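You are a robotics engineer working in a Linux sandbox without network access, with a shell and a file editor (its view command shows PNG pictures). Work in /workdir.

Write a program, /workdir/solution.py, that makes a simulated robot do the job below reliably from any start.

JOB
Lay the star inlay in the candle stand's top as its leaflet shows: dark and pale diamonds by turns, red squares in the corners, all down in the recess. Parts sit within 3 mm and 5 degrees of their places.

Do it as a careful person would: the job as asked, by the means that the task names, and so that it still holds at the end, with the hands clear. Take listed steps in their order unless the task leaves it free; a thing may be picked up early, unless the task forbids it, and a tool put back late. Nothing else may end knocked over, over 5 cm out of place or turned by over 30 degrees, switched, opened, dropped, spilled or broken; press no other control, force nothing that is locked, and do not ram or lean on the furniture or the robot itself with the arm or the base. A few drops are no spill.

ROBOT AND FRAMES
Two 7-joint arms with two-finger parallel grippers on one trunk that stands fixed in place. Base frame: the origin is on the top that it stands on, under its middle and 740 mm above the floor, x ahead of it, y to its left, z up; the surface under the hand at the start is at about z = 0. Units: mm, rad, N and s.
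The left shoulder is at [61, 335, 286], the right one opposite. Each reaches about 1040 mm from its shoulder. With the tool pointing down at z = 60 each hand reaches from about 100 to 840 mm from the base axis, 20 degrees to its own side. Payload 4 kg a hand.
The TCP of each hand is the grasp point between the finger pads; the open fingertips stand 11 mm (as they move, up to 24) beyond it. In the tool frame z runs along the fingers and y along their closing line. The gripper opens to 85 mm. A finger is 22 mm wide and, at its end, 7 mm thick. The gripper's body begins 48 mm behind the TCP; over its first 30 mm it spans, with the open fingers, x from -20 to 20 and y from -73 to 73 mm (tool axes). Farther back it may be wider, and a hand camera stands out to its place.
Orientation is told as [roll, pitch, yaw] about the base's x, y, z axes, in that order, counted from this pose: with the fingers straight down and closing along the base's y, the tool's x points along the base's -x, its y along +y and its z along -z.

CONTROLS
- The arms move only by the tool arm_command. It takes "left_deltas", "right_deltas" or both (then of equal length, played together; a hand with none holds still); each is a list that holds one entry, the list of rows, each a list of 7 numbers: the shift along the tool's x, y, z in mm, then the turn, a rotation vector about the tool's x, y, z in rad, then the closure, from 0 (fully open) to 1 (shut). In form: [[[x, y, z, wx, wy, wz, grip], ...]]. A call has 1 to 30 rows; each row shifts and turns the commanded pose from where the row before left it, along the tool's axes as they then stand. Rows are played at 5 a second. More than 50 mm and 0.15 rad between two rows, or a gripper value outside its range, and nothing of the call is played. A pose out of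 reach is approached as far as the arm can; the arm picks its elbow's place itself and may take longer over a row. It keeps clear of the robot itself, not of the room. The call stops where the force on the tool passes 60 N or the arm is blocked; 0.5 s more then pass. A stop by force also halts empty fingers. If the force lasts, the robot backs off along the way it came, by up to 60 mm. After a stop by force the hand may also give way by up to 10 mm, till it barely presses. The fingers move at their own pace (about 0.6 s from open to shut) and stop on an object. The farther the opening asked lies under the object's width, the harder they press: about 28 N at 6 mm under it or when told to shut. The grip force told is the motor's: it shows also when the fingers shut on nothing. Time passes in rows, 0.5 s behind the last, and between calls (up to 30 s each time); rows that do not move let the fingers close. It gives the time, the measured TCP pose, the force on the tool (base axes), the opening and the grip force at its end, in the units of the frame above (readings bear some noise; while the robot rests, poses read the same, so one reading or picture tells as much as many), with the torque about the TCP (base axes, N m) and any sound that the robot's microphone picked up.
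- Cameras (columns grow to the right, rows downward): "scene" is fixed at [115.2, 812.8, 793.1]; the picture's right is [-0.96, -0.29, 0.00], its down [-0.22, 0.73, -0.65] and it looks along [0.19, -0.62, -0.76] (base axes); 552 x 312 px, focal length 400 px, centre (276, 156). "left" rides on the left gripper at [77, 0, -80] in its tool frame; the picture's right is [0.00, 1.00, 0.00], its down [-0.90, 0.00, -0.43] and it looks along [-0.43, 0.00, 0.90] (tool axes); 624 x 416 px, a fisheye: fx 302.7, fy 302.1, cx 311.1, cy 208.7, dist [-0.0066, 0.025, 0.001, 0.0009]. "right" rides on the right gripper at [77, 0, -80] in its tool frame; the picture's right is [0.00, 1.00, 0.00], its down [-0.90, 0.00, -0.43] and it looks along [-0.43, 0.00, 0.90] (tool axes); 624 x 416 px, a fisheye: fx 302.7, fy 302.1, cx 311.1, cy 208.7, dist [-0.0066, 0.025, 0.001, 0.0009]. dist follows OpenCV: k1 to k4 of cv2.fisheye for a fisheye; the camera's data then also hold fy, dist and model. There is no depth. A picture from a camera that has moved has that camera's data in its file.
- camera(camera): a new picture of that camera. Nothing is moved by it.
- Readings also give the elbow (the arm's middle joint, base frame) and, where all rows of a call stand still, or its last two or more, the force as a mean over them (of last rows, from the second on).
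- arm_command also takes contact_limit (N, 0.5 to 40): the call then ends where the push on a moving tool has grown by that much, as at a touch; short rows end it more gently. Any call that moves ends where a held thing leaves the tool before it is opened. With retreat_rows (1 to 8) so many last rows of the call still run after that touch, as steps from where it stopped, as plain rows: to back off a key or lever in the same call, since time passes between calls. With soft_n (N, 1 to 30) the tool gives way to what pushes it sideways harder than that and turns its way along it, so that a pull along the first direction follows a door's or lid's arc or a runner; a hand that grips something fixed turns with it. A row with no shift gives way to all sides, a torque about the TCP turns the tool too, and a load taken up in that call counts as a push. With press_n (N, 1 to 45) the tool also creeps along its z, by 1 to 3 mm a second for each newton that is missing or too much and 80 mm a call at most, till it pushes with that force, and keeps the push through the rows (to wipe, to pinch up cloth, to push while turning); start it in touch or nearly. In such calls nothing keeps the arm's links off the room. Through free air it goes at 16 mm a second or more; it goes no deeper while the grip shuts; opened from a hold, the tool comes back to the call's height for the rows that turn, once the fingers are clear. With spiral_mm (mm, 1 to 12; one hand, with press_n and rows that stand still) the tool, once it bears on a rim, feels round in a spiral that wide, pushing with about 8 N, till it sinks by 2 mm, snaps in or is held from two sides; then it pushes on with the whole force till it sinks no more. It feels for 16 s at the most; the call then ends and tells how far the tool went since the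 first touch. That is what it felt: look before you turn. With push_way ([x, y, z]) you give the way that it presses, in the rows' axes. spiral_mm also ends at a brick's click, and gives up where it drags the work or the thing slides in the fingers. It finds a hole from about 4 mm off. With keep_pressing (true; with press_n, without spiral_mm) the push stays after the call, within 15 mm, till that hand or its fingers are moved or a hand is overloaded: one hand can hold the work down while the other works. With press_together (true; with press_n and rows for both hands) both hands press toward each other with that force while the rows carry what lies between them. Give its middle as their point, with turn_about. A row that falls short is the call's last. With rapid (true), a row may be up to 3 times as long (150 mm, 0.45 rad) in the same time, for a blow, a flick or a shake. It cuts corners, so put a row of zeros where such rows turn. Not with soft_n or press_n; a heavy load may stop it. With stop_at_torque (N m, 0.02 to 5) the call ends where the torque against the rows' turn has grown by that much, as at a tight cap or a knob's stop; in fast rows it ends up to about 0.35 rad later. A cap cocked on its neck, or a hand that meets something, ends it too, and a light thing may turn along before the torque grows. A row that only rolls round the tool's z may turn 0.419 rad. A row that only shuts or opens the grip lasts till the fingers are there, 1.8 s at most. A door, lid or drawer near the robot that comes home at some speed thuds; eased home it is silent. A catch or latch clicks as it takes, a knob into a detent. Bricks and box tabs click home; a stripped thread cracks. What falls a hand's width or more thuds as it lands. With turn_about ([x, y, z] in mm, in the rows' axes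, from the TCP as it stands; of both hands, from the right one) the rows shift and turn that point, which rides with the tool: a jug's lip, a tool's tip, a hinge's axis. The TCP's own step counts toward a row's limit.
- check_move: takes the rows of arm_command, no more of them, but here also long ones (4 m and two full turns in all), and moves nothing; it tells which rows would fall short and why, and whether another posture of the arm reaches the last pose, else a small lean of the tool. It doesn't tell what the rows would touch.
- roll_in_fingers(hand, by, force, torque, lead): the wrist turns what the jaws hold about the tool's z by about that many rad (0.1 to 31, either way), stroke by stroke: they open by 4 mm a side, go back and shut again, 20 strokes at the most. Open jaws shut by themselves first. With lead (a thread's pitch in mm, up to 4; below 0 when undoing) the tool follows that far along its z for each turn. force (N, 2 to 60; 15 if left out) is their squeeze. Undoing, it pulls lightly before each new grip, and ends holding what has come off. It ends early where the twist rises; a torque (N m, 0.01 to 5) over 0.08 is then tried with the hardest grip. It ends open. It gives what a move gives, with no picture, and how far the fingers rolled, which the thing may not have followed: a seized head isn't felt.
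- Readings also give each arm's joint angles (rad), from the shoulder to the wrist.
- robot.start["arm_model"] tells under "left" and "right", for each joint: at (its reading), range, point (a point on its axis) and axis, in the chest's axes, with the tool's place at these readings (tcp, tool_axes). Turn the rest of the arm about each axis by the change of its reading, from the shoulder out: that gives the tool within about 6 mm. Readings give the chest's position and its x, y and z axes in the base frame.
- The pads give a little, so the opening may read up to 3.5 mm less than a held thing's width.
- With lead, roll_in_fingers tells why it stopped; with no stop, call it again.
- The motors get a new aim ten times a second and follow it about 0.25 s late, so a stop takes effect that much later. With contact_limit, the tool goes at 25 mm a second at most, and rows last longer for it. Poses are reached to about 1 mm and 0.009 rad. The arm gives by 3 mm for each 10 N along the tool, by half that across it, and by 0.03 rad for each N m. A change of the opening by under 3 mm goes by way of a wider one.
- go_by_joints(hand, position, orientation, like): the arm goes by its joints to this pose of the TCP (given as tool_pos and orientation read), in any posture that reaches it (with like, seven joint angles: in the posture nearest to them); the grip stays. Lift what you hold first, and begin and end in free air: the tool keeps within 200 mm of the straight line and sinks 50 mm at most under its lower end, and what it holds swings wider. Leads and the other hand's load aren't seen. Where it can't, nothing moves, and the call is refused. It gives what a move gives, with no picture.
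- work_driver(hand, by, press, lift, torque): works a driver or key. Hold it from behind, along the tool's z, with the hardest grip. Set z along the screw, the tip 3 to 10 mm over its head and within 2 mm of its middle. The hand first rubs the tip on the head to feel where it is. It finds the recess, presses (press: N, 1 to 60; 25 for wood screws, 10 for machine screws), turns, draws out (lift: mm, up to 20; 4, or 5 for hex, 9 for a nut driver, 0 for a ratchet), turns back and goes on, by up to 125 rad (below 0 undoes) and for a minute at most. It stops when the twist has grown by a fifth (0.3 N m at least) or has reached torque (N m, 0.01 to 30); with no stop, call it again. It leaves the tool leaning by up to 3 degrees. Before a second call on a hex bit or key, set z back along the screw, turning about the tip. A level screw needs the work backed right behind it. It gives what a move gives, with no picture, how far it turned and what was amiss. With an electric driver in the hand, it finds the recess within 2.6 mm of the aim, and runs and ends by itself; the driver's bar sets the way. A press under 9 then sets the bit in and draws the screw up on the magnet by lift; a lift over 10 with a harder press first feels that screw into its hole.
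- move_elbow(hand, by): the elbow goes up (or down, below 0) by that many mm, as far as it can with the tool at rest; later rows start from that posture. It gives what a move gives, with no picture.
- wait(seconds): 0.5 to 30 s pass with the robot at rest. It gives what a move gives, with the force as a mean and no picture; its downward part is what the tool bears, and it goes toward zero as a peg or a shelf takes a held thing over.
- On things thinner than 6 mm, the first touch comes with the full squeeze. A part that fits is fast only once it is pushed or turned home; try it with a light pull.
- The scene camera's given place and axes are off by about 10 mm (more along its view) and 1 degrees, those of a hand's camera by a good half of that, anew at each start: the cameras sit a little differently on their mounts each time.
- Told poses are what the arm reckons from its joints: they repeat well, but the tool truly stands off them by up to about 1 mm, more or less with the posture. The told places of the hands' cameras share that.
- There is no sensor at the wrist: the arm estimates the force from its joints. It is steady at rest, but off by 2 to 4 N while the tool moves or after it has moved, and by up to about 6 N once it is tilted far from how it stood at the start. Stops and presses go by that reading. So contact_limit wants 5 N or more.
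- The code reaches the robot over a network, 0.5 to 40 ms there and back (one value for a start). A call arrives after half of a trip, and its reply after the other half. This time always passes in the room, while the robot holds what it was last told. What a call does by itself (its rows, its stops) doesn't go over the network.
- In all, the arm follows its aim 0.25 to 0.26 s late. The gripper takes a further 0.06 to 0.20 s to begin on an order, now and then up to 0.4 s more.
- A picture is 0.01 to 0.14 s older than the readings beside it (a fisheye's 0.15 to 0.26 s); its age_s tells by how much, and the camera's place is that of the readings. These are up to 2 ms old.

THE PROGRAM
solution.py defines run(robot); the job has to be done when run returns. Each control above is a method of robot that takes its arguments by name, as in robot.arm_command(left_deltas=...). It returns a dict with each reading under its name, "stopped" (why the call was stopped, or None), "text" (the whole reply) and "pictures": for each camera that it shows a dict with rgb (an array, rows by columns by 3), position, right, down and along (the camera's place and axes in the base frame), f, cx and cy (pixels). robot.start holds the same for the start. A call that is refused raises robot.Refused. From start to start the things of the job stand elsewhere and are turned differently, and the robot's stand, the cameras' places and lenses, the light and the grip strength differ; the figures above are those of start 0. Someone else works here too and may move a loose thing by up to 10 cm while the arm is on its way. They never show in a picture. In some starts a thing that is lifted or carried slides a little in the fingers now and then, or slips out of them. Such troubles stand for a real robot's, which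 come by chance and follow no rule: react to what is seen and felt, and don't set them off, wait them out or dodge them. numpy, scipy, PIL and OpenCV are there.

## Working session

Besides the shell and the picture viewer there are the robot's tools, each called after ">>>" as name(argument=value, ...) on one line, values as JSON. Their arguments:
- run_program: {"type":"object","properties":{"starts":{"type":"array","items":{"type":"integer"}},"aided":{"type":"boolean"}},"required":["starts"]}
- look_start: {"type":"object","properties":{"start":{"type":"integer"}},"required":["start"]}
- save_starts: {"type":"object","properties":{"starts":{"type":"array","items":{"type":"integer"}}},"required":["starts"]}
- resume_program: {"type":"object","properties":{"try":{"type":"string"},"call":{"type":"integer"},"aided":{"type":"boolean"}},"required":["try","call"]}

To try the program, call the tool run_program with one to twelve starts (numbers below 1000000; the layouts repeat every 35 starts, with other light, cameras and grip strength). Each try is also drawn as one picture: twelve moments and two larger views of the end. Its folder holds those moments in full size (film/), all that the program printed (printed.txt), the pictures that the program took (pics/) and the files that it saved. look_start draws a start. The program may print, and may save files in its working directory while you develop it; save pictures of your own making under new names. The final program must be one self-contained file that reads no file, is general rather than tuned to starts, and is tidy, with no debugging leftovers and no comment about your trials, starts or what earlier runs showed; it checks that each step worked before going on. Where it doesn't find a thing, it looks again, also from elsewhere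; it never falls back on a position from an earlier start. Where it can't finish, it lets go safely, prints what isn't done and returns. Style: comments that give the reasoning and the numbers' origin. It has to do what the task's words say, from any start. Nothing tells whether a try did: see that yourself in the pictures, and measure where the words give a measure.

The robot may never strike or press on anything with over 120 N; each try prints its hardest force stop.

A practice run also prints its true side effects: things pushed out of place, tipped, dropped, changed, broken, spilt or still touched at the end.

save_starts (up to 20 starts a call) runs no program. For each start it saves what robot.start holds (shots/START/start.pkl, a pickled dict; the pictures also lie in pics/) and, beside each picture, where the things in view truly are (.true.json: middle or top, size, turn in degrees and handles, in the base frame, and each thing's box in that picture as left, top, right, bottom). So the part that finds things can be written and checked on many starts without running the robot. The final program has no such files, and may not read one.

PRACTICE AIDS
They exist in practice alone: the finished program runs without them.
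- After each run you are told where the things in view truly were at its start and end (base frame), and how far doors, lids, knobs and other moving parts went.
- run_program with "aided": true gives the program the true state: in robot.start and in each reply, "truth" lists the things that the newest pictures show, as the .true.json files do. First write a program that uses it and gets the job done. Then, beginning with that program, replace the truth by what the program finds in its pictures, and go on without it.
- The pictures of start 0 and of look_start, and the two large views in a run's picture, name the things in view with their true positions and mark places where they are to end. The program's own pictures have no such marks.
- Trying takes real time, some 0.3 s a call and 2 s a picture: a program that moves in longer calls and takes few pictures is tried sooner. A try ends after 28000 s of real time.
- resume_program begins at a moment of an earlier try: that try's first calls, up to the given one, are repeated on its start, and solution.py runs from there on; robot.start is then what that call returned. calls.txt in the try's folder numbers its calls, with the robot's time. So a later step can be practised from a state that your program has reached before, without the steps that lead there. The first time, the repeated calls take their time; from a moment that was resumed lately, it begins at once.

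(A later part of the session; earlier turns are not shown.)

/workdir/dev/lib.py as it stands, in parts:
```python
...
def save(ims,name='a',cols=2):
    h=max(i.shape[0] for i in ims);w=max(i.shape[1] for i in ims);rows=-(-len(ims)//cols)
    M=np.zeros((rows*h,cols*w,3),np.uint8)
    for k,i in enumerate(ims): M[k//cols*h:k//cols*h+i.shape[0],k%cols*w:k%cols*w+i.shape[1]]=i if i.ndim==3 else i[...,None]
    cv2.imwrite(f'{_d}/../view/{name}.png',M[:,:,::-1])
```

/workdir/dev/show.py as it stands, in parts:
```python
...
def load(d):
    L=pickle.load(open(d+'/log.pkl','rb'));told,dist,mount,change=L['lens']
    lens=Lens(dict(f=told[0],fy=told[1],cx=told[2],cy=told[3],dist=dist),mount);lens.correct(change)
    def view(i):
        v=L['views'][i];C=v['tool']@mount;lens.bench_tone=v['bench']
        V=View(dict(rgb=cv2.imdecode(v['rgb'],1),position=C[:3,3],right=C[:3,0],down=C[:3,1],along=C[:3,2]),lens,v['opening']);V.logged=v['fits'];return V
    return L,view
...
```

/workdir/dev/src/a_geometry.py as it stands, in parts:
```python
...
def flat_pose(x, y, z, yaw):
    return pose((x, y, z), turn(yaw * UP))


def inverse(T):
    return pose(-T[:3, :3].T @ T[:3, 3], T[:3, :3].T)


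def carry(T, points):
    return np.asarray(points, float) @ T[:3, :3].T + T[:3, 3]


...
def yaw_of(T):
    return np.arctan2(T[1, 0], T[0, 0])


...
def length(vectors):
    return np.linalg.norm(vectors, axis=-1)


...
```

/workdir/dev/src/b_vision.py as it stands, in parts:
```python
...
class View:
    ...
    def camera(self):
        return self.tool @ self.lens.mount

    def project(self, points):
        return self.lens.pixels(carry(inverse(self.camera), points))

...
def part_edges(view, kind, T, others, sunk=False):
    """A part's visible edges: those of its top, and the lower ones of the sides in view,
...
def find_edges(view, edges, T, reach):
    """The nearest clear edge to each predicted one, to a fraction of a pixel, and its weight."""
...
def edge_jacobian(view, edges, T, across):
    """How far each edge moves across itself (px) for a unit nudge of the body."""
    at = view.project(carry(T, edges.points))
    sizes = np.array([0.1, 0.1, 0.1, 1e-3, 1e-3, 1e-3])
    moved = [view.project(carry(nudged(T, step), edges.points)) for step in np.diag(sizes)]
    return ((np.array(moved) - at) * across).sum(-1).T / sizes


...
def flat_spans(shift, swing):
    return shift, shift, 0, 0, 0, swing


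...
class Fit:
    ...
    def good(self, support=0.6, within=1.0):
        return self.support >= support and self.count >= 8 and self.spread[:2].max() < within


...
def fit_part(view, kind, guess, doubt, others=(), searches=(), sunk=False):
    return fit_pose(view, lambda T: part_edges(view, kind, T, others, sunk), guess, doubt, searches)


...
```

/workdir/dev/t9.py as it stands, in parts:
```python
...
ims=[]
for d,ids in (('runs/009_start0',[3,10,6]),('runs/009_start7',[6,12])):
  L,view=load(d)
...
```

```bash
cd /workdir && sed -n 290,540p dev/src/h_job.py; cat dev/log.py dev/x_p3.py dev/show.py dev/lib.py dev/build.py
```

```text
            tool = part.T @ plan.grip
            miss = step_between(before, part.T)
            others = work.bodies(but=part)
            if (length(miss[:3]) < 12 and length(miss[3:]) < 0.2
                    and hand_gap(tool[None], (plan.grips.width, plan.grips.opening), work.top, others)[0] > 0.5):
                break
            plan = self.plan(kind, only=part)
        else:
            raise Trouble(f"a {NAME[part.kind]} can't be measured")
        part.misses += 1
        part.doubt = np.inf
        above = raised(tool, 15)
        if not (hand.glide(backed_off(above, 12)) and hand.glide(above, tool, pace=3, feel=True)):
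            hand.glide(backed_off(above, HOVER - 15))
            raise Trouble(f"the fingers met something on their way to a {NAME[part.kind]}")
        hand.open_to(plan.grips.width - 10)
        if not -5 < hand.opening - plan.grips.width < plan.grips.opening - plan.grips.width - 8:
            hand.open_to(plan.grips.opening)
            hand.glide(above, backed_off(above, HOVER - 15))
            raise Trouble(f"the fingers missed a {NAME[part.kind]}")
        work.loose.remove(part)
        self.held, self.gripped = part, hand.opening
        part.T = inverse(hand.pose) @ part.T
        hand.glide(above, backed_off(above, HOVER - 15), pace=12)
        self.check_hold()
        return plan

    def check_hold(self):
        """Fingers that have shut further than on the part have lost it."""
        if self.hand.opening < self.gripped - 4:
            kind, self.held = self.held.kind, None
            raise Trouble(f"a {NAME[kind]} slipped out of the fingers")

    def measure_both(self, widely=False):
        """Measures the held part and the work in one picture, so that what is left of the
        camera's and the arm's errors drops out of the way from the one to the other."""
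        part, work = self.held, self.work
        view = self.hand.look()
        self.check_hold()
        fit = fit_held(view, part.kind, part.T, widely)
        if not fit.good(0.7) and not widely:
            fit = fit_held(view, part.kind, part.T, True)
        if not fit.good(0.5):
            raise Trouble(f"the {NAME[part.kind]} can't be made out in the fingers")
        part.T = fit.T
        load = [(SHAPE[part.kind], view.tool @ part.T)]
        if not work.track_top(view, load):
            raise Trouble("the top is no longer where it was")
        work.track_laid(view, load)

    def tool_for(self, place):
        """The tool pose that puts the held part at a pose in the top's frame."""
        return self.work.top @ place @ inverse(self.held.T)

    def settle_at(self, place, within):
        """Brings the held part to a pose in the top's frame. The arm ignores steps under 1 mm
        and lands up to 0.5 mm off, but reads its pose to 0.1 mm; so it comes down anew
        till it has landed well. False if it met something."""
        hand, corners = self.hand, SHAPE[self.held.kind].vertices()[4:]
        wanted = self.tool_for(place)
        aim = wanted
        if not hand.glide(aim, pace=4, rest=True):
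            return False
        for attempt in range(8):
            miss = carry(hand.pose @ self.held.T, corners) - carry(wanted @ self.held.T, corners)
            if length(miss[:, :2]).max() < within + 0.02 * attempt:
                break
            step = 0.5 * step_between(hand.pose, wanted)
            aim = nudged(aim, step)
            if not hand.glide(raised(aim, 3), aim, pace=3.5, rest=True):
                return False
        return True

    def lay(self, slot):
        """Carries the held part to a slot, sets it in and checks that it sits there."""
        hand, work, part = self.hand, self.work, self.held
        kind = part.kind
        seats, q, cost = self.place_costs(slot, inverse(part.T)[None])
        best = (cost[:, 0] + np.abs(q[:, 0] - hand.joints).max(1) / 3).argmin()
        if not np.isfinite(cost[best, 0]):
            raise Trouble(f"the {NAME[kind]} sits badly in the fingers")
        self.room.travel(hand, q[best, 0], THICKNESS - LAYING_DEPTH[kind])
        seat = lambda: nearest_alike(work.seat(slot), kind, seats[best])
        for attempt in range(4):
            self.measure_both(widely=True)
            if self.set_pale(seat) if kind == "pale" else self.set_against_wall(seat):
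                break
            hand.glide(raised(hand.aim, 20))
        else:
            raise Trouble(f"the {NAME[kind]} doesn't go in")
        hand.open_to(WIDTH[kind] + RELEASE_PLAY)
        self.held = None
        above = raised(hand.aim, 12)
        hand.glide(above, backed_off(above, 45), pace=12, rest=True)
        view = hand.look()
        if not (work.track_top(view) and self.check_slot(view, slot, seat())):
            raise Trouble(f"the {NAME[kind]} doesn't sit in its place")
        work.track_laid(view)

    def fingers_clear(self, place):
        openings = self.hand.opening, WIDTH[self.held.kind] + RELEASE_PLAY
        return hand_gap(self.tool_for(place)[None], openings, self.work.top, self.work.bodies())[0]

    def set_against_wall(self, seat):
        """Squares and dark diamonds have open room toward the star's middle. They go down there,
        to 1.2 mm over the floor, and then slide out to their seats."""
        hand = self.hand
        inward = pose(-(2.8 if self.held.kind == "red" else 3.5) * unit(seat()[:3, 3] * (1, 1, 0)))
        if self.fingers_clear(raised(seat(), 1.2)) < 0:
            raise Trouble(f"the {NAME[self.held.kind]} sits badly in the fingers")
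        gate, low = (self.tool_for(raised(inward @ seat(), z)) for z in (THICKNESS + 3, 1.2))
        if not (hand.glide(gate, pace=10) and hand.glide(low, pace=2.6, feel=True, rest=True)):
            return False
        self.measure_both()
        return self.settle_at(raised(seat(), 1.2), 0.4)

    def set_pale(self, seat):
        """A pale diamond is lined up just over its neighbours, and goes straight down between
        them till the fingertips are about to meet them."""
        hand = self.hand
        gate = THICKNESS + 2.5
        if not hand.glide(self.tool_for(raised(seat(), gate)), pace=10, rest=True):
            return False
        self.measure_both()
        if not self.settle_at(raised(seat(), gate), 0.3):
            return False
        lowest = next((z for z in np.arange(1.0, 9.5, 0.25) if self.fingers_clear(raised(seat(), z)) > 0.8), None)
        if lowest is None:
            raise Trouble("the pale diamond sits badly in the fingers")
        before = self.held.T
        if not hand.glide(raised(hand.aim, lowest - gate), pace=1.5, feel=True, rest=True):
            return False
        # Caught on a neighbour, it would pivot in the fingers rather than push back.
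        self.measure_both()
        corners = SHAPE["pale"].vertices()[:4]
        return np.abs(carry(self.held.T, corners) - carry(before, corners)).max() < 2.0

    def put_aside(self):
        """Puts the held part down on a free and handy spot of the bench."""
        hand, work, part = self.hand, self.work, self.held
        spots = self.room.at_level(THICKNESS / 2)[::4, ::4].reshape(-1, 3)
        free = np.minimum(self.room.clearance(spots), TOP.outside(carry(inverse(work.top), spots)) - 10)
        for _, T in work.bodies():
            free = np.minimum(free, length(spots - T[:3, 3]) - TIP)
        away = length(spots[:, :2] - hand.chain.shoulder[:2])
        costs = ((np.maximum(0, 85 - free) / 15) ** 2 + (np.maximum(0, np.abs(away - 420) - 120) / 40) ** 2
                 + length(spots - hand.aim[:3, 3]) / 300 + self.chance.uniform(0, 0.5, len(spots)))
        chosen = [spot for spot in np.argsort(costs)[:30] if free[spot] > TIP + 10]
        ways = list(itertools.product(chosen, np.arange(0, 6.2, np.pi / 6)))
        if not ways:
            raise Trouble("there is no free spot on the bench")
        places = np.array([flat_pose(*spots[spot, :2], THICKNESS, yaw) for spot, yaw in ways])
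        tools = places @ inverse(part.T)
        opening = min(hand.opening + 10, FULL_OPENING)
        q, cost = self.descent_costs(tools, HOVER, opening)
        cost += costs[[spot for spot, _ in ways]] + np.abs(q - hand.joints).max(1) / 3
        cost += 100 * (hand_gap(raised(tools, 3), (opening,), work.top, work.bodies()) < 1)
        best = cost.argmin()
        if cost[best] > 60:
            raise Trouble("there is no handy spot on the bench")
        self.room.travel(hand, q[best], 5.0)
        self.check_hold()
        above = raised(tools[best], 15)
        hand.glide(backed_off(above, 10))
        hand.glide(above, raised(tools[best], 0.5), pace=2, feel=True)
        self.check_hold()
        hand.open_to(opening)
        self.held, part.T, part.misses = None, places[best], part.misses - 0.7
        work.loose.append(part)
        hand.glide(above, backed_off(above, HOVER - 15), rest=True)
        work.notice(hand.look())

    # ---- The whole ----

    def next_kind(self):
        return next((kind for slot, (kind, _) in enumerate(SLOTS) if slot not in self.work.laid), None)

    def rise(self):
        """Straight up, clear of the work."""
        hand = self.hand
        tips = hand.aim[2, 3] + 24 * hand.aim[2, 2]
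        if tips < OVER_WORK + THICKNESS:
            above = raised(hand.aim, 12)
            hand.glide(above, backed_off(above, max(OVER_WORK + THICKNESS - tips - 12, 0)), pace=12)

    def recover(self):
        """After trouble: frees the hand, and looks at everything that may have changed."""
        hand, work = self.hand, self.work
        last = hand.aim[:3, 3]
        self.searched[:] = False
        self.rise()
        if self.held is not None and hand.opening < self.gripped - 4:
            self.held = None
        self.inspect()
        if self.held is not None:
            self.put_aside()
        self.seek([self.next_kind() or "pale"], last, 200, 3)
        self.seek([self.next_kind() or "pale"], work.top[:3, 3], 400, 12)

    def step(self):
        """Does the next thing that is to be done. True once the star is seen to be whole."""
        if not self.hand.calibrated:
            self.survey()
        elif self.troubled:
            self.recover()
        elif self.next_kind() is None:
            self.inspect()
            if self.next_kind() is None:
                return True
        else:
            plan = self.pick(self.next_kind())
            if plan.slot is None:
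                self.put_aside()
            else:
                self.lay(plan.slot)
        return False

    def run(self):
        self.choose_hand(self.rough_top())
        self.troubled, troubles = False, 0
        for _ in range(80):
            try:
                if self.step():
                    break
                self.troubled = False
            except Trouble as trouble:
                print(f"Looking again: {trouble}.")
                self.troubled, troubles = True, troubles + 1
                if troubles > self.PATIENCE:
                    break
        self.finish()

    PATIENCE = 20

    def finish(self):
        """Lets go of what is still held, lifts the hand clear and tells how far the job got."""
        if self.held is not None:
            try:
                self.put_aside()
            except Trouble:
                self.hand.glide(raised(self.hand.aim, -self.hand.aim[2, 3]), pace=3, feel=True)
                self.hand.open_to(self.hand.opening + 10)
        self.rise()
        open_slots = [NAME[kind] for slot, (kind, _) in enumerate(SLOTS) if slot not in self.work.laid]
        print("Not laid: " + ", ".join(open_slots) + "." if open_slots else "The star is laid.")


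def run(robot):
    Job(robot).run()
# ---- development logging (not part of the final program) ----
import pickle, time, traceback
np.set_printoptions(suppress=True, linewidth=200, precision=2)
_S = {'job': None, 'views': [], 'n': 0}
def _t():
    j = _S['job']; return max(h.reading['t'] for h in j.hands) if j else 0
def _p(*a): print('%6.1f' % _t(), *a)
def _f(T): return '(%.1f %.1f %.1f y%.1f t%.1f)' % (*T[:3, 3], np.degrees(yaw_of(T)), np.degrees(tilt_of(T)))
def _wrap(cls, name, after=None, before=None):
    f = getattr(cls, name)
    def g(self, *a, **k):
        if before: before(self, *a, **k)
        r = f(self, *a, **k)
        if after: after(self, r, *a, **k)
        return r
    setattr(cls, name, g)
def _look(self, v):
    v.id = len(_S['views']); v.fits = []; v.opening = self.opening; _S['views'].append(v)
    _p('look', v.id, 'tool', _f(v.tool @ pose(axes=TOOL_DOWN)), 'w', self.opening)
_wrap(Hand, 'look', _look)
_wrap(Hand, 'play', lambda s, r, *a, **k: r or _p('STOP', s.reading['stopped'], _f(s.pose @ pose(axes=TOOL_DOWN)), s.reading[s.side + '_force']))
def _hop(s, r, q):
    if np.abs(s.joints - q).max() > 0.2: _p('HOP off', s.joints - q)
_wrap(Hand, 'hop', _hop)
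_wrap(Hand, 'follow', None, lambda s, ps: len(ps) > 1 and _p('  via', [s.chain.tool_pose(q)[0][:3, 3].round().tolist() for q in ps]))
_fp = fit_pose
def fit_pose(view, edges_at, guess, doubt, searches=()):
    r = _fp(view, edges_at, guess, doubt, searches)
    if hasattr(view, 'fits') and r.count:
        e = edges_at(r.T); view.fits.append((e.surface, e.points, e.normals, r.T.copy(), r.support))
    return r
_fh = fit_held
def fit_held(view, kind, held, widely):
    r = _fh(view, kind, held, widely)
    d = r.T @ inverse(held)
    _p('  held moved', (r.T - held)[:3, 3], 'rot', 1e3 * Rotation.from_matrix(d[:3, :3]).as_rotvec(), 'sup %.2f n%d' % (r.support, r.count), 'at', r.T[:3, 3]); return r
_cal = calibrate
def calibrate(lens, views, tops):
    r = _cal(lens, views, tops); _p('calib', lens.change * [1, 1, 1, 1e3, 1e3, 1e3, 1e3, 1, 1, 1e3], _f(r[0]), 'dis %.2f' % r[1]); return r
_wrap(Work, 'find_top', lambda s, r, *a, **k: _p('  find_top', r, s.top is not None and _f(s.top)))
_wrap(Work, 'track_top', lambda s, r, v, *a, **k: _p('  top', r, _f(s.top), 'sup %.2f n%d' % (v.fits[-1][4], len(v.fits[-1][1])) if v.fits else ''))
def _notice(s, r, v):
    k = ''.join(sorted(p.kind[0] for p in s.loose))
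    if k != _S.get('k'): _p('  loose', ' '.join('%s(%.0f,%.0f,%.0f)' % (p.kind[0], *p.T[:3, 3]) for p in s.loose))
    _S['k'] = k
_wrap(Work, 'notice', _notice)
_wrap(Job, 'plan', lambda s, r, *a, **k: _p('PLAN', r.part.kind, _f(r.part.T), 'slot', r.slot, 'cost %.1f' % r.cost, 'tilt %.0f' % np.degrees(np.arcsin(r.grip[2, 0])), 'open %.0f' % r.grips.opening, 'q', r.posture))
_wrap(Job, 'pick', lambda s, r, *a: _p('  picked w', s.hand.opening, s.hand.reading[s.hand.side + '_finger_force']))
def _settle(s, r, place, within):
    m = step_between(s.work.top @ place, s.hand.pose @ s.held.T); _p('  settled', r, m[:3], 'rot', 1e3 * m[3:], 'F', s.hand.reading[s.hand.side + '_force'])
_wrap(Job, 'settle_at', _settle)
def _slot(s, r, view, slot, expected):
    kind, P = SLOTS[slot]; out = []
    for f in view.fits[-2:]:
        m = step_between(P, nearest_alike(inverse(s.work.top) @ f[3], kind, P)); out.append('%s %s s%.2f n%d' % (m[:3], np.degrees(m[3:]).round(1), f[4], len(f[1])))
    e = step_between(P, nearest_alike(expected, kind, P))
    _p('  SLOT', slot, r, 'exp', e[:2], '%.1f' % np.degrees(e[5]), '|', ' | '.join(out))
_wrap(Job, 'check_slot', _slot)
for _n in ('recover', 'put_aside', 'inspect', 'seek'):
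    _wrap(Job, _n, None, lambda s, *a, _n=_n: _p(_n.upper()))
def run(robot):
    t0 = time.process_time()
    job = _S['job'] = Job(robot); job.PATIENCE = globals().get('DEV_PATIENCE', 20)
    try: globals().get('DEV_RUN', Job.run)(job)
    except Exception: traceback.print_exc(file=__import__('sys').stdout)
    vs = [dict(rgb=cv2.imencode('.png', np.uint8(v.rgb))[1], tool=v.tool, opening=v.opening, fits=v.fits, bench=v.bench_tone) for v in _S['views']]
    L = job.hand.lens
    pickle.dump(dict(views=vs, lens=(L.told, L.dist, L.told_mount, L.change), height=np.int16(job.room.height), top=job.work.top, laid=job.work.laid,
                     loose=[(p.kind, p.T) for p in job.work.loose]), open('log.pkl', 'wb'))
    for _ in range(30): print()
    print('END t=%.0f cpu=%.0f laid %d views %d' % (_t(), time.process_time() - t0, len(job.work.laid), len(vs)))
DEV_PATIENCE=3
# python3 dev/show.py run_dir ids... [-s scale] [-c x0,y0,x1,y1] [-n cols]
import sys
from lib import *
def load(d):
    L=pickle.load(open(d+'/log.pkl','rb'));told,dist,mount,change=L['lens']
    lens=Lens(dict(f=told[0],fy=told[1],cx=told[2],cy=told[3],dist=dist),mount);lens.correct(change)
    def view(i):
        v=L['views'][i];C=v['tool']@mount;lens.bench_tone=v['bench']
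        V=View(dict(rgb=cv2.imdecode(v['rgb'],1),position=C[:3,3],right=C[:3,0],down=C[:3,1],along=C[:3,2]),lens,v['opening']);V.logged=v['fits'];return V
    return L,view
if __name__=='__main__':
    a=sys.argv[2:];sc=1;crop=None;cols=2;ids=[];ov=True;hand=False
    while a:
        x=a.pop(0)
        if x=='-s': sc=float(a.pop(0))
        elif x=='-c': crop=[int(t) for t in a.pop(0).split(',')]
        elif x=='-n': cols=int(a.pop(0))
        elif x=='-p': ov=False
        elif x=='-h': hand=True
        else: ids.append(x)
    L,view=load(sys.argv[1]);ims=[]
    for i in ids:
        if i=='map':
            im=cv2.applyColorMap(np.uint8(L['height']*255.0/330),cv2.COLORMAP_VIRIDIS)[:,:,::-1].copy()
            for T in [T for k,T in L['loose']]+[L['top']]:
                c=(T[:2,3]-Room.CORNER)/5;cv2.circle(im,(int(c[1]),int(c[0])),3,(255,0,0),-1)
            ims.append(cv2.resize(im[::-1,::-1][:,:330],None,fx=1.66,fy=1.66,interpolation=cv2.INTER_NEAREST));continue
        v=view(int(i))
        im=draw(v,edges=[(Edges(s,p,n),T) for s,p,n,T,sup in v.logged] if ov else [],sc=sc)
        if hand:
            m=cv2.resize(np.uint8(v.covered(v.hand)),im.shape[1::-1]);cv2.drawContours(im,cv2.findContours(m,cv2.RETR_LIST,cv2.CHAIN_APPROX_NONE)[0],-1,(0,255,255),1)
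        if crop: im=im[int(crop[1]*sc):int(crop[3]*sc),int(crop[0]*sc):int(crop[2]*sc)].copy()
        cv2.putText(im,str(i),(4,16),0,.6,(255,255,0),2);ims.append(im)
    save(ims,'a',min(cols,len(ims)))
import glob,os,json,pickle,sys,time
_d=os.path.dirname(os.path.abspath(__file__))
for _f in sorted(glob.glob(_d+'/src/*.py')):
    exec(compile(open(_f).read(),_f,'exec'))
np.set_printoptions(suppress=True,linewidth=200,precision=2)
KIND={'walnut diamond':'dark','holly diamond':'pale','padauk square':'red'}
def truth(s):
    th={}
    for c in ['scene','left','right']:
        for t in json.load(open(f'{_d}/../shots/{s}/pics/000_{c}.true.json'))['things']: th[(t['name'],tuple(t['centre']))]=t
    th=list(th.values())
    top=[flat_pose(*t['centre'][:2],24,np.radians(t['yaw'])) for t in th if t['name']=='candle stand top'][0]
    return top,[(KIND[t['name']],flat_pose(*t['centre'][:2],13,np.radians(t['yaw']))) for t in th if t['name'] in KIND],th
def start(s): return pickle.load(open(f'{_d}/../shots/{s}/start.pkl','rb'))
def rd(st,h): return pose(st[h+'_tool_pos'],Rotation.from_euler('xyz',st[h+'_orientation']).as_matrix()@TOOL_DOWN)
def start_views(s):
    st=start(s);out={}
    for h in ['left','right']:
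        p=st['pictures'][h];out[h]=View(p,Lens(p,inverse(rd(st,h))@told_camera_pose(p)),85)
    p=st['pictures']['scene'];out['scene']=View(p,Lens(p,np.eye(4)))
    return out
def draw(view,bodies=(),edges=(),sc=2,im=None):
    if im is None: im=cv2.resize(view.rgb.astype(np.uint8),None,fx=sc,fy=sc,interpolation=cv2.INTER_CUBIC)
    f=lambda u:np.int32(((u+.5)*sc-.5)*16)
    for shape,T,col in bodies:
        c=shape if isinstance(shape,np.ndarray) else shape.corners
        cv2.polylines(im,[f(view.project(carry(T,outline_points(c,8)[0])))],True,col,1,cv2.LINE_AA,4)
    for e,T in edges:
        if not len(e.points): continue
        at,ac=edge_pixels(view,e,T);fo,_,cl=find_edges(view,e,T,2)
        for a,b,c in zip(at,fo,cl):
            ok=c>0 and length(a-b)<1
            cv2.circle(im,tuple(f(a)),20,(0,255,0) if ok else (255,0,255),-1,cv2.LINE_AA,4)
            if not ok and c>0: cv2.line(im,tuple(f(a)),tuple(f(b)),(255,0,255),1,cv2.LINE_AA,4)
    return im
def save(ims,name='a',cols=2):
    h=max(i.shape[0] for i in ims);w=max(i.shape[1] for i in ims);rows=-(-len(ims)//cols)
    M=np.zeros((rows*h,cols*w,3),np.uint8)
    for k,i in enumerate(ims): M[k//cols*h:k//cols*h+i.shape[0],k%cols*w:k%cols*w+i.shape[1]]=i if i.ndim==3 else i[...,None]
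    cv2.imwrite(f'{_d}/../view/{name}.png',M[:,:,::-1])
import glob,sys,os
d=os.path.dirname(os.path.abspath(__file__))
s=''.join(open(f).read() for f in sorted(glob.glob(d+'/src/*.py')))
for t in sys.argv[1:]: s+='\n\n'+open(d+'/'+t).read()
compile(s,'solution.py','exec')
open(d+'/../solution.py','w').write(s);print(len(s.splitlines()),'lines')
```

```bash
cd /workdir && grep -v '^$' runs/010_start2/printed.txt | cut -c1-230 | head -90
```

```text
   9.3 HOP off [ 0.21 -0.01  0.21  0.01 -0.    0.    0.  ]
  18.7 look 0 tool (287.4 163.5 415.3 y-143.6 t25.0) w 85.0
  18.7   find_top True (341.8 200.3 24.2 y-0.9 t0.7)
  25.0 look 1 tool (301.8 312.9 360.2 y-70.4 t0.2) w 85.0
  25.0   find_top True (334.2 198.1 21.4 y-1.0 t0.7)
  32.5 look 2 tool (311.9 170.1 127.1 y-130.6 t25.0) w 85.0
  32.5   find_top True (341.1 197.4 23.6 y-0.7 t0.6)
  40.7 look 3 tool (334.2 197.2 93.4 y169.6 t0.3) w 85.0
  40.7   find_top True (342.7 193.3 22.1 y-0.8 t0.6)
  49.5 look 4 tool (337.9 228.1 127.4 y95.5 t25.0) w 85.0
  49.5   find_top True (340.9 189.9 24.2 y-0.6 t0.7)
  56.6 look 5 tool (346.5 192.7 93.9 y20.8 t0.2) w 85.0
  56.6   find_top True (336.3 192.6 22.0 y-0.9 t0.5)
  56.6 calib [-1.48  2.24  0.22 -7.01  3.8  -9.99 -0.58 -2.13 -0.58 -3.05] (339.4 193.8 23.9 y-0.1 t0.0) dis 0.40
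  56.6   loose r(434,396,13) r(451,25,13) r(487,-120,13) r(521,466,13) d(233,448,13) d(348,411,13) p(163,378,13) p(302,18,13) p(411,494,13)
  56.6   loose r(434,397,13) r(451,25,13) r(487,-120,13) r(521,468,13) d(234,449,13) d(348,411,13) p(164,378,13) p(303,19,13) p(411,494,13) d(117,31,13) d(304,-74,13)
  56.6 SEEK
  68.2 look 6 tool (445.4 123.8 252.0 y15.6 t17.1) w 85.0
  68.2   via [[461.0, 172.0, 345.0], [660.0, 269.0, 415.0]]
  76.5 look 7 tool (658.4 268.8 415.3 y137.3 t25.0) w 85.0
  76.5   via [[374.0, -13.0, 316.0], [180.0, -93.0, 225.0]]
  85.3 look 8 tool (180.1 -93.0 225.3 y45.9 t25.1) w 85.0
  85.3   loose r(434,397,13) r(452,24,13) r(487,-121,13) r(521,468,13) d(232,448,13) d(348,411,13) p(163,378,13) p(303,19,13) p(411,494,13) d(117,31,13) d(304,-74,13) p(204,-39,13)
  85.3 PLAN red (451.9 24.4 12.5 y64.3 t0.0) slot 3 cost 0.3 tilt 0 open 52 q [ 0.66  0.69  0.    1.64 -0.    0.81  1.36]
  93.8 look 9 tool (451.3 24.1 83.4 y64.5 t0.2) w 52.3
 101.7   picked w 41.3 35.5
 104.4 look 10 tool (390.0 142.4 86.7 y89.9 t0.4) w 41.3
 104.4   held moved [-0.28 -0.46 -0.39] rot [ 0.02  7.11 -1.9 ] sup 0.87 n13 at [-0.24 -0.44 14.55]
 104.4   top True (339.2 193.5 23.7 y0.0 t0.0) sup 0.83 n59
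 108.0 look 11 tool (387.6 143.4 47.3 y89.9 t0.6) w 41.3
 108.0   held moved [ 0.13  0.07 -0.18] rot [ 0.16 -0.07 -3.46] sup 0.53 n8 at [-0.11 -0.37 14.38]
 108.0   held moved [ 0.12  0.07 -0.16] rot [ 0.16 -0.34 -3.46] sup 0.53 n8 at [-0.12 -0.37 14.39]
Looking again: the red square can't be made out in the fingers.
 108.0 RECOVER
 109.4 INSPECT
 116.0 look 12 tool (365.6 210.1 108.9 y30.0 t25.3) w 41.3
 116.0   top True (339.8 193.6 23.9 y-0.1 t0.0) sup 0.96 n103
 116.0   loose r(434,397,13) r(489,-120,13) r(521,468,13) d(232,448,13) d(348,411,13) p(163,378,13) p(303,18,13) p(411,494,13) d(117,31,13) d(305,-75,13) p(204,-39,13)
 116.0 PUT_ASIDE
 128.4 look 13 tool (419.2 -19.5 82.4 y0.3 t0.7) w 51.1
 128.4   loose r(434,397,13) r(489,-120,13) r(521,468,13) d(232,448,13) d(348,411,13) p(163,378,13) p(303,18,13) p(411,494,13) d(117,31,13) d(305,-75,13) p(204,-39,13) r(420,-20,12)
 128.4 SEEK
 128.4 SEEK
 128.4 PLAN red (434.0 397.2 12.9 y11.3 t0.0) slot 0 cost 0.5 tilt 0 open 52 q [-0.18  0.51  0.    2.04 -0.    0.59  1.55]
 132.8   via [[431.0, 102.0, 82.0], [434.0, 397.0, 83.0]]
 139.6 look 14 tool (433.2 397.5 83.1 y101.2 t0.0) w 52.3
 147.4   picked w 41.3 35.9
 150.2 look 15 tool (390.7 244.3 87.0 y90.1 t0.2) w 41.3
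 150.2   held moved [-0.13 -0.58  0.5 ] rot [-0.27 -2.64  3.81] sup 0.87 n13 at [-0.29 -0.22 15.74]
 150.2   top True (339.6 193.4 23.8 y-0.1 t0.1) sup 0.81 n79
 153.7 look 16 tool (388.1 242.4 48.6 y90.2 t0.5) w 41.3
 153.7   held moved [ 0.22 -0.12 -0.39] rot [-0.06  3.04  1.04] sup 0.93 n14 at [-0.07 -0.34 15.35]
 153.7   top True (339.6 194.0 23.9 y-0.0 t0.1) sup 0.79 n52
 159.7   settled True [ 0.14  0.06 -0.54] rot [-3.47  3.76 -4.8 ] F [-0.1, 0.5, 0.9]
 163.3 look 17 tool (389.8 244.9 105.6 y90.5 t0.1) w 47.2
 163.3   top True (339.7 193.5 23.8 y-0.1 t0.1) sup 0.77 n106
 163.3   SLOT 0 False exp [ 0.57 -0.57] -0.0 | [ 0.13  0.12 -0.  ] [0.  0.  0.1] s0.79 n24 | [ 1.09  0.76 -2.22] [ 0.4 -1.1  0.4] s0.96 n24
Looking again: the red square doesn't sit in its place.
 163.3 RECOVER
 163.3 INSPECT
 168.5 look 18 tool (366.3 210.5 109.0 y30.3 t25.0) w 47.2
 168.5   top True (339.7 193.8 23.7 y-0.1 t0.0) sup 0.95 n106
 168.5   loose r(489,-120,13) r(521,468,13) d(232,448,13) d(349,411,13) p(163,378,13) p(303,18,13) p(411,494,13) d(117,31,13) d(305,-74,13) p(204,-39,13) r(420,-20,12)
 168.5 SEEK
 172.1 look 19 tool (409.4 267.4 225.3 y46.8 t24.9) w 47.2
 172.1   loose r(489,-120,13) r(521,468,13) d(234,448,13) d(349,411,13) p(164,378,13) p(303,18,13) p(411,494,13) d(117,31,13) d(305,-74,13) p(204,-39,13) r(420,-20,12) r(392,245,31)
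 172.1 SEEK
Looking again: the hand can't get at the red square.
 172.1 RECOVER
 172.1 INSPECT
 177.6 look 20 tool (366.0 210.9 108.9 y30.1 t25.0) w 47.2
 177.6   top True (339.9 193.7 23.8 y-0.1 t0.0) sup 0.98 n103
 177.6   SLOT 0 False exp [ 0.86 -0.82] 0.5 | [133.08 226.99 -18.62] [ 0.  -0.  34.4] s1.00 n36 | [-225.53   86.45  -18.71] [ 0.   0.  -9.7] s0.81 n36
 177.6 SEEK
 181.0 look 21 tool (415.5 294.8 225.5 y77.6 t25.1) w 47.2
 181.0 SEEK
 181.0 PLAN red (392.1 245.8 32.5 y0.2 t0.0) slot 3 cost 1.1 tilt 0 open 52 q [0.24 0.41 0.   2.14 0.   0.6  1.32]
 189.6 look 22 tool (391.3 245.7 103.2 y90.1 t0.2) w 52.3
Looking again: the hand can't get at the red square.
Not laid: red square, red square, red square, red square, dark diamond, dark diamond, dark diamond, dark diamond, pale diamond, pale diamond, pale diamond, pale diamond.
END t=190 cpu=38 laid 0 views 23
```

```bash
cd /workdir && python3 dev/show.py runs/010_start2 14 15 16 17 -s 1.6 -n 2 -h
```

```text
(no output)
```

View /workdir/view/a.png

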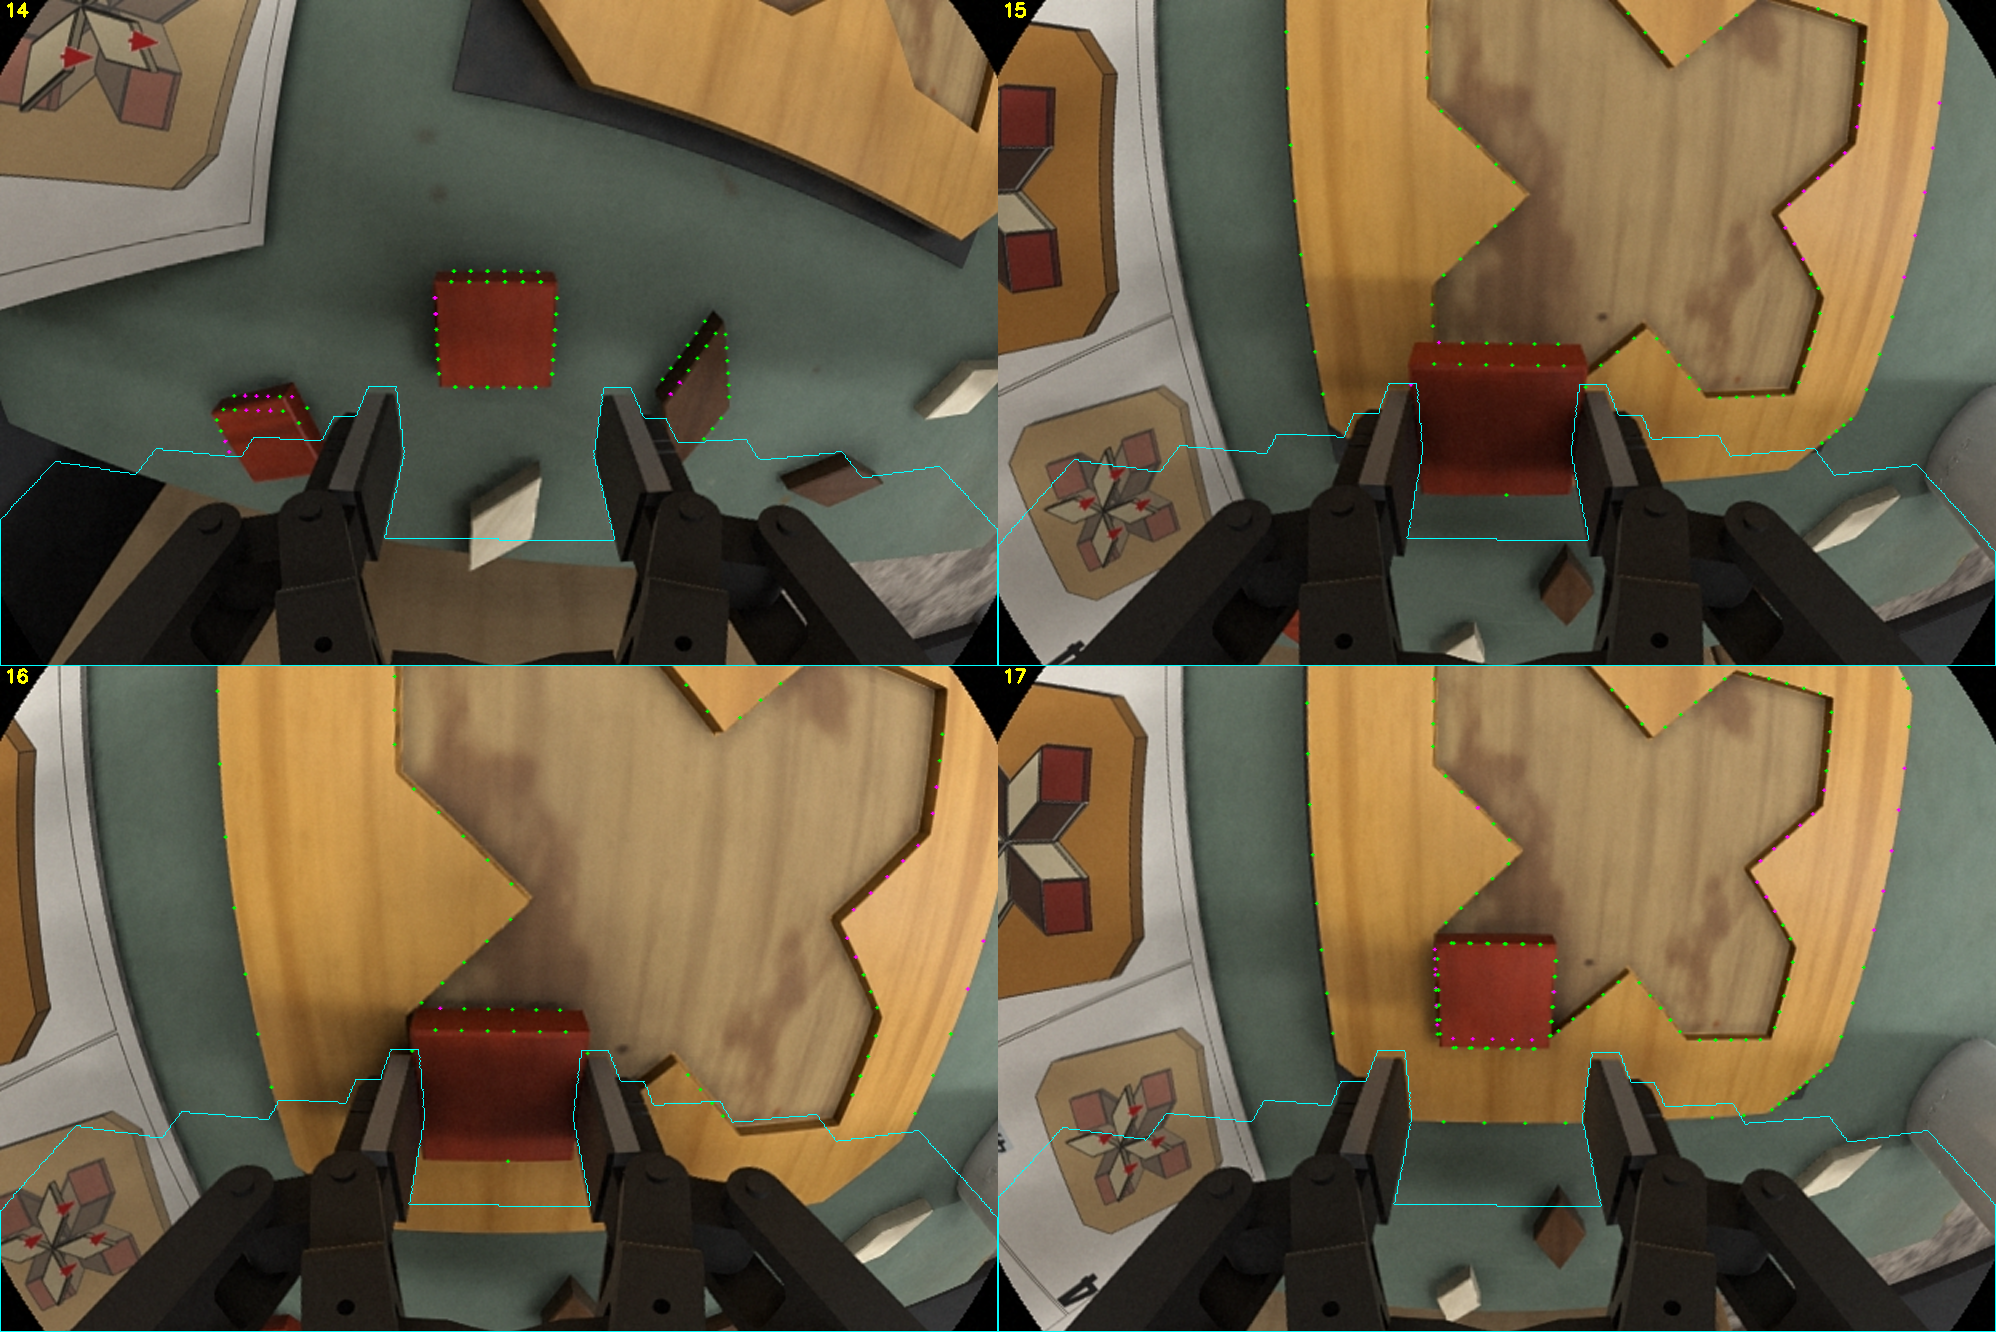

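```bash
cd /workdir && cat > dev/t11.py <<'E'
from show import *
L,view=load('runs/010_start2')
ims=[]
for i,(x0,y0) in ((14,(255,155)),(17,(255,155)),(15,(240,200)),(16,(240,200))):
    v=view(i);im=np.uint8(255*(v.rgb/255)**0.7)[y0:y0+115,x0:x0+140]
    ims.append(cv2.resize(im,None,fx=7,fy=7,interpolation=cv2.INTER_CUBIC))
save(ims,'a',2)
E
PYTHONPATH=dev:$PYTHONPATH python3 dev/t11.py
```

```text
(no output)
```

View /workdir/view/a.png

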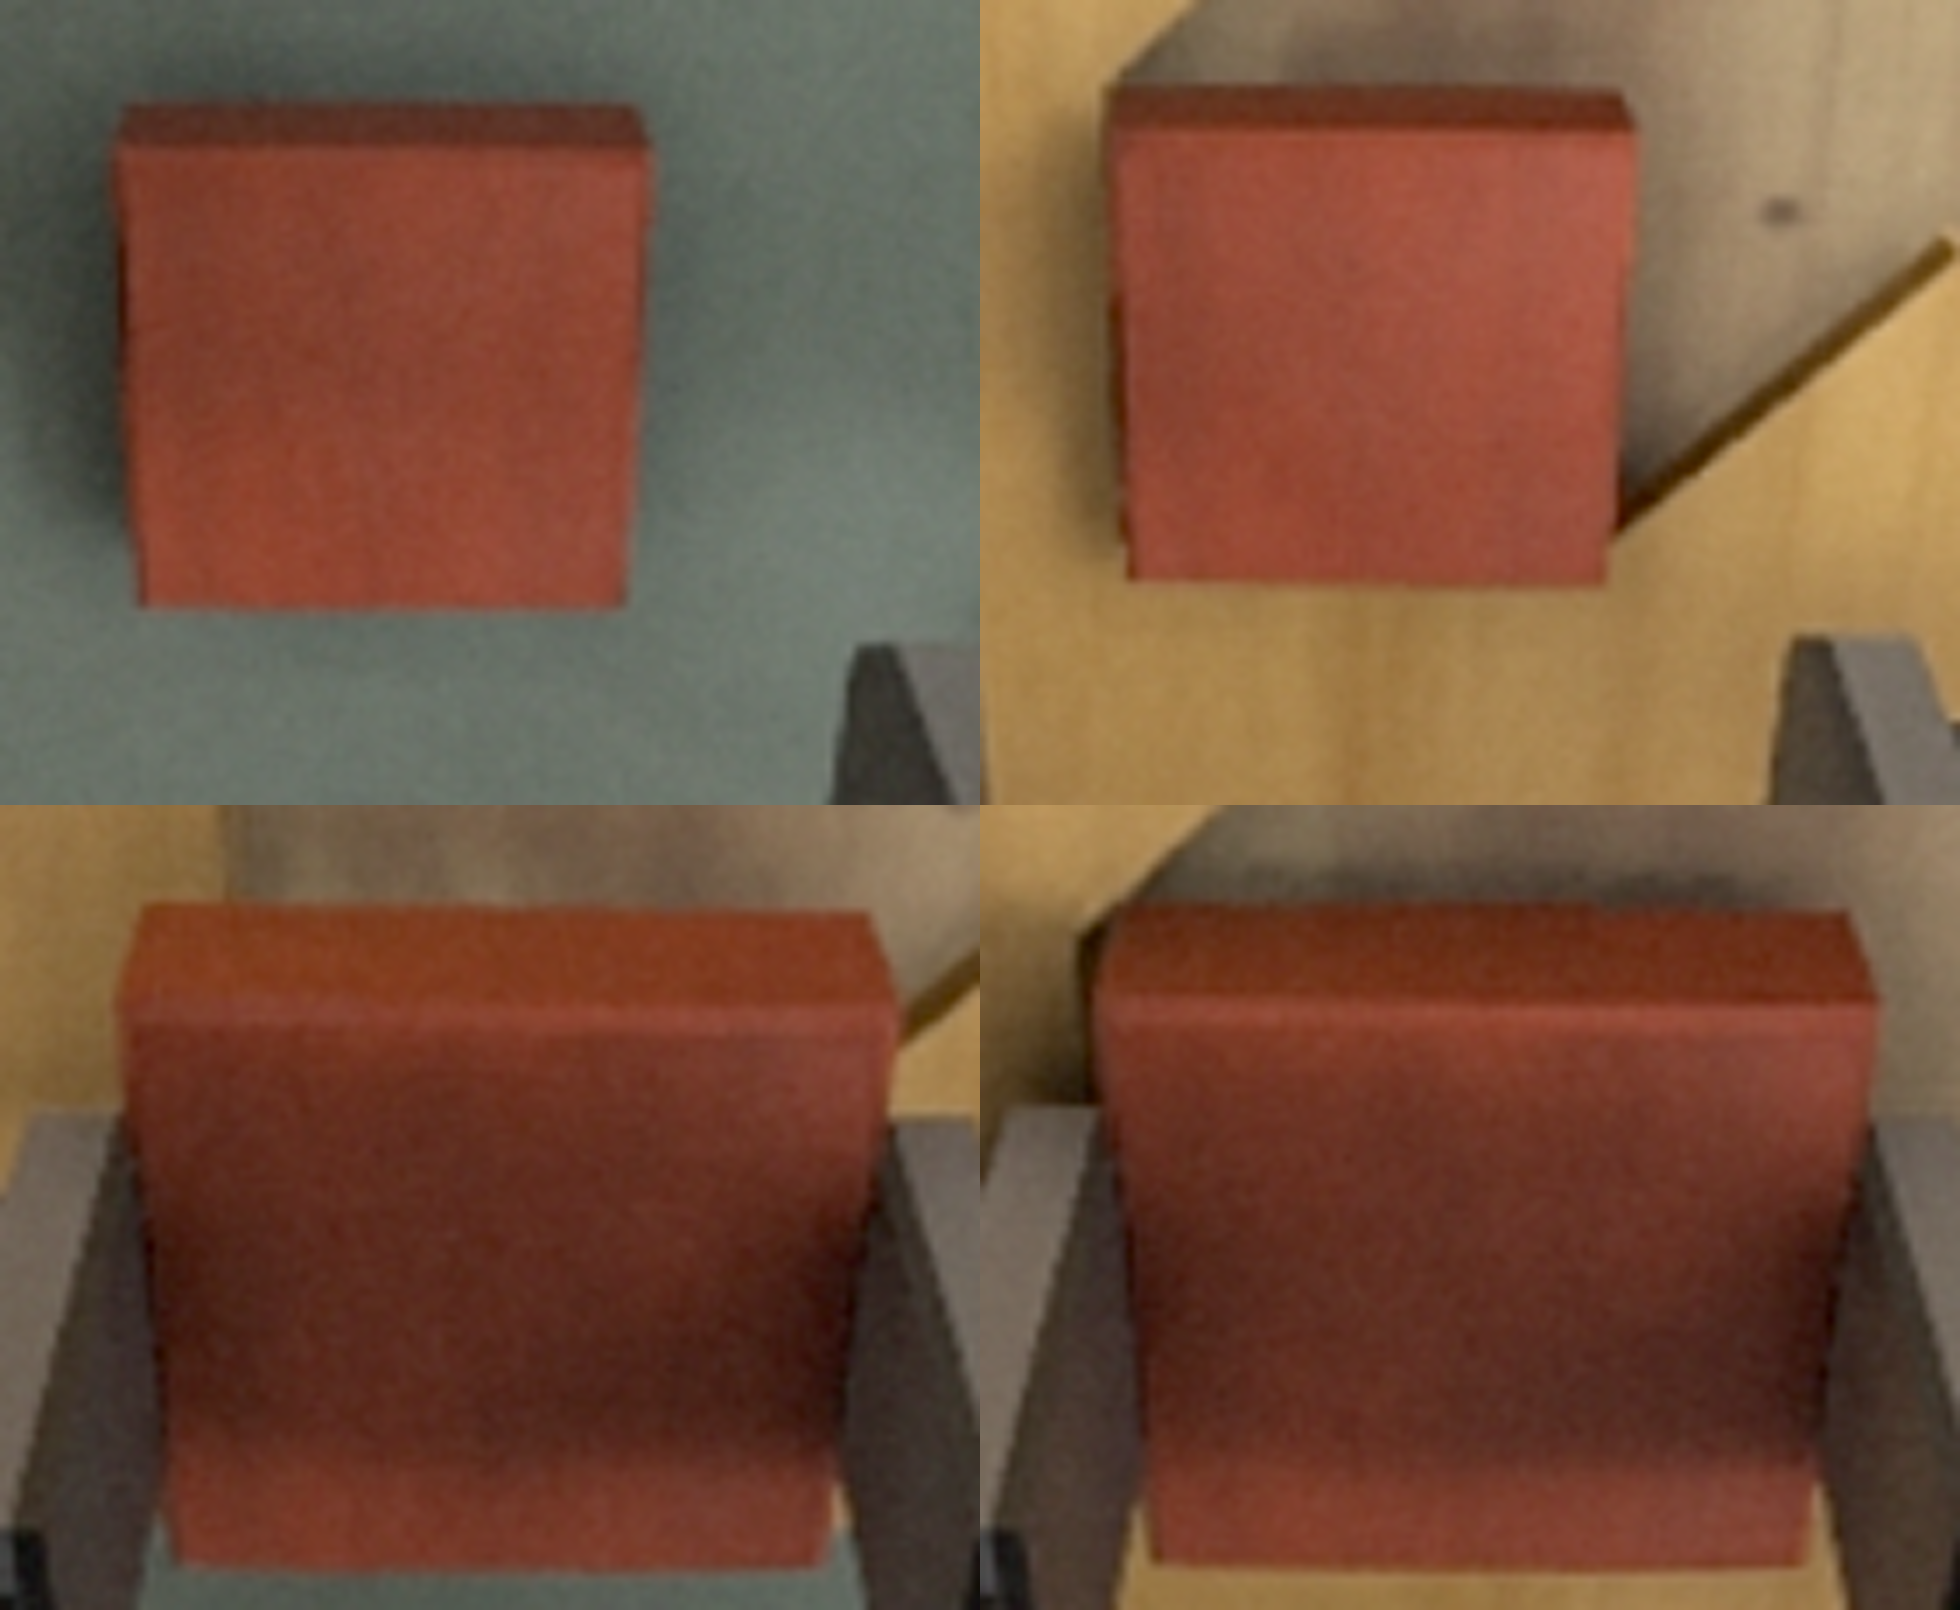

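```bash
cd /workdir && cat > dev/t11.py <<'E'
from show import *
import glob
rows={}
for d in ['runs/010_start2','runs/009_start0','runs/009_start7']:
    L,view=load(d)
    for i in range(len(L['views'])):
        v=view(i)
        if v.opening<45: continue
        for kind,T0 in L['loose']:
            if length(v.camera[:3,3]-T0[:3,3])>300 or T0[2,3]>20: continue
            T=flat_pose(*T0[:2,3],13,yaw_of(T0))
            f=fit_part(v,kind,T,(3,3,1,1e-3,1e-3,.1),(),[flat_spans(3,.05)])
            if not f.good(.75) or f.count<18: continue
            e=part_edges(v,kind,f.T,());fo,ac,cl=find_edges(v,e,f.T,2.)
            T=flat_pose(*f.T[:2,3],13,yaw_of(f.T))
            at=v.project(carry(T,e.points));miss=((fo-at)*ac).sum(1)
            J=edge_jacobian(v,e,T,ac)
            jo=((v.project(carry(T,e.points+.1*e.normals))-at)*ac).sum(1)/.1
            lower=e.points[:,2]<-5;facing=(((carry(inverse(T),v.camera[:3,3])-e.points)*e.normals).sum(1)>0)&~lower;away=~lower&~facing
            X=np.c_[jo*away,J[:,2]*away,J[:,2]*facing,J[:,2]*lower]
            w=cl*(np.abs(((fo-v.project(carry(f.T,e.points)))*ac).sum(1))<1.5)
            P=J[:,[0,1,5]]*w[:,None];Q=np.eye(len(P))-P@np.linalg.pinv(P)
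            rows.setdefault(kind,[]).append((Q@(X*w[:,None]),Q@(miss*w)))
for k,r in rows.items():
    X=np.vstack([a for a,b in r]);y=np.concatenate([b for a,b in r]);s=np.linalg.lstsq(X,y,rcond=None)[0];sd=np.sqrt(np.diag(np.linalg.inv(X.T@X)))*(y-X@s).std()
    print(k,len(r),'away out, away z, facing z, lower z(+-11)',s,sd,(y-X@s).std())
    X=np.c_[X[:,0],X[:,1]+X[:,2],X[:,3]];s=np.linalg.lstsq(X,y,rcond=None)[0];print('   out, top z, lower',s,(y-X@s).std())
E
PYTHONPATH=dev:$PYTHONPATH python3 dev/t11.py
```

```text
Traceback (most recent call last):
  File "/workdir/dev/t11.py", line 8, in <module>
    if v.opening<45: continue
       ^^^^^^^^^
AttributeError: 'View' object has no attribute 'opening'
```

```bash
cd /workdir && sed -i "s/V.logged=v\['fits'\];/V.logged=v['fits'];V.opening=v['opening'];/" dev/show.py && PYTHONPATH=dev:$PYTHONPATH python3 dev/t11.py
```

```text
pale 11 away out, away z, facing z, lower z(+-11) [-0.17 -0.35 -0.81 -0.59] [0.07 0.65 0.71 0.76] 0.10670806358899473
   out, top z, lower [-0.5   3.38  3.84] 0.11308916954213566
red 6 away out, away z, facing z, lower z(+-11) [-0.21 -0.86 -1.27 -1.46] [0.12 0.74 0.86 0.92] 0.17234896465515945
   out, top z, lower [-0.43  0.83  0.74] 0.1761645529039869
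dark 5 away out, away z, facing z, lower z(+-11) [-0.76  1.6   1.29  1.4 ] [0.4  2.41 2.49 2.66] 0.16805711660939243
   out, top z, lower [-0.65  2.11  2.26] 0.16878485841080118
```

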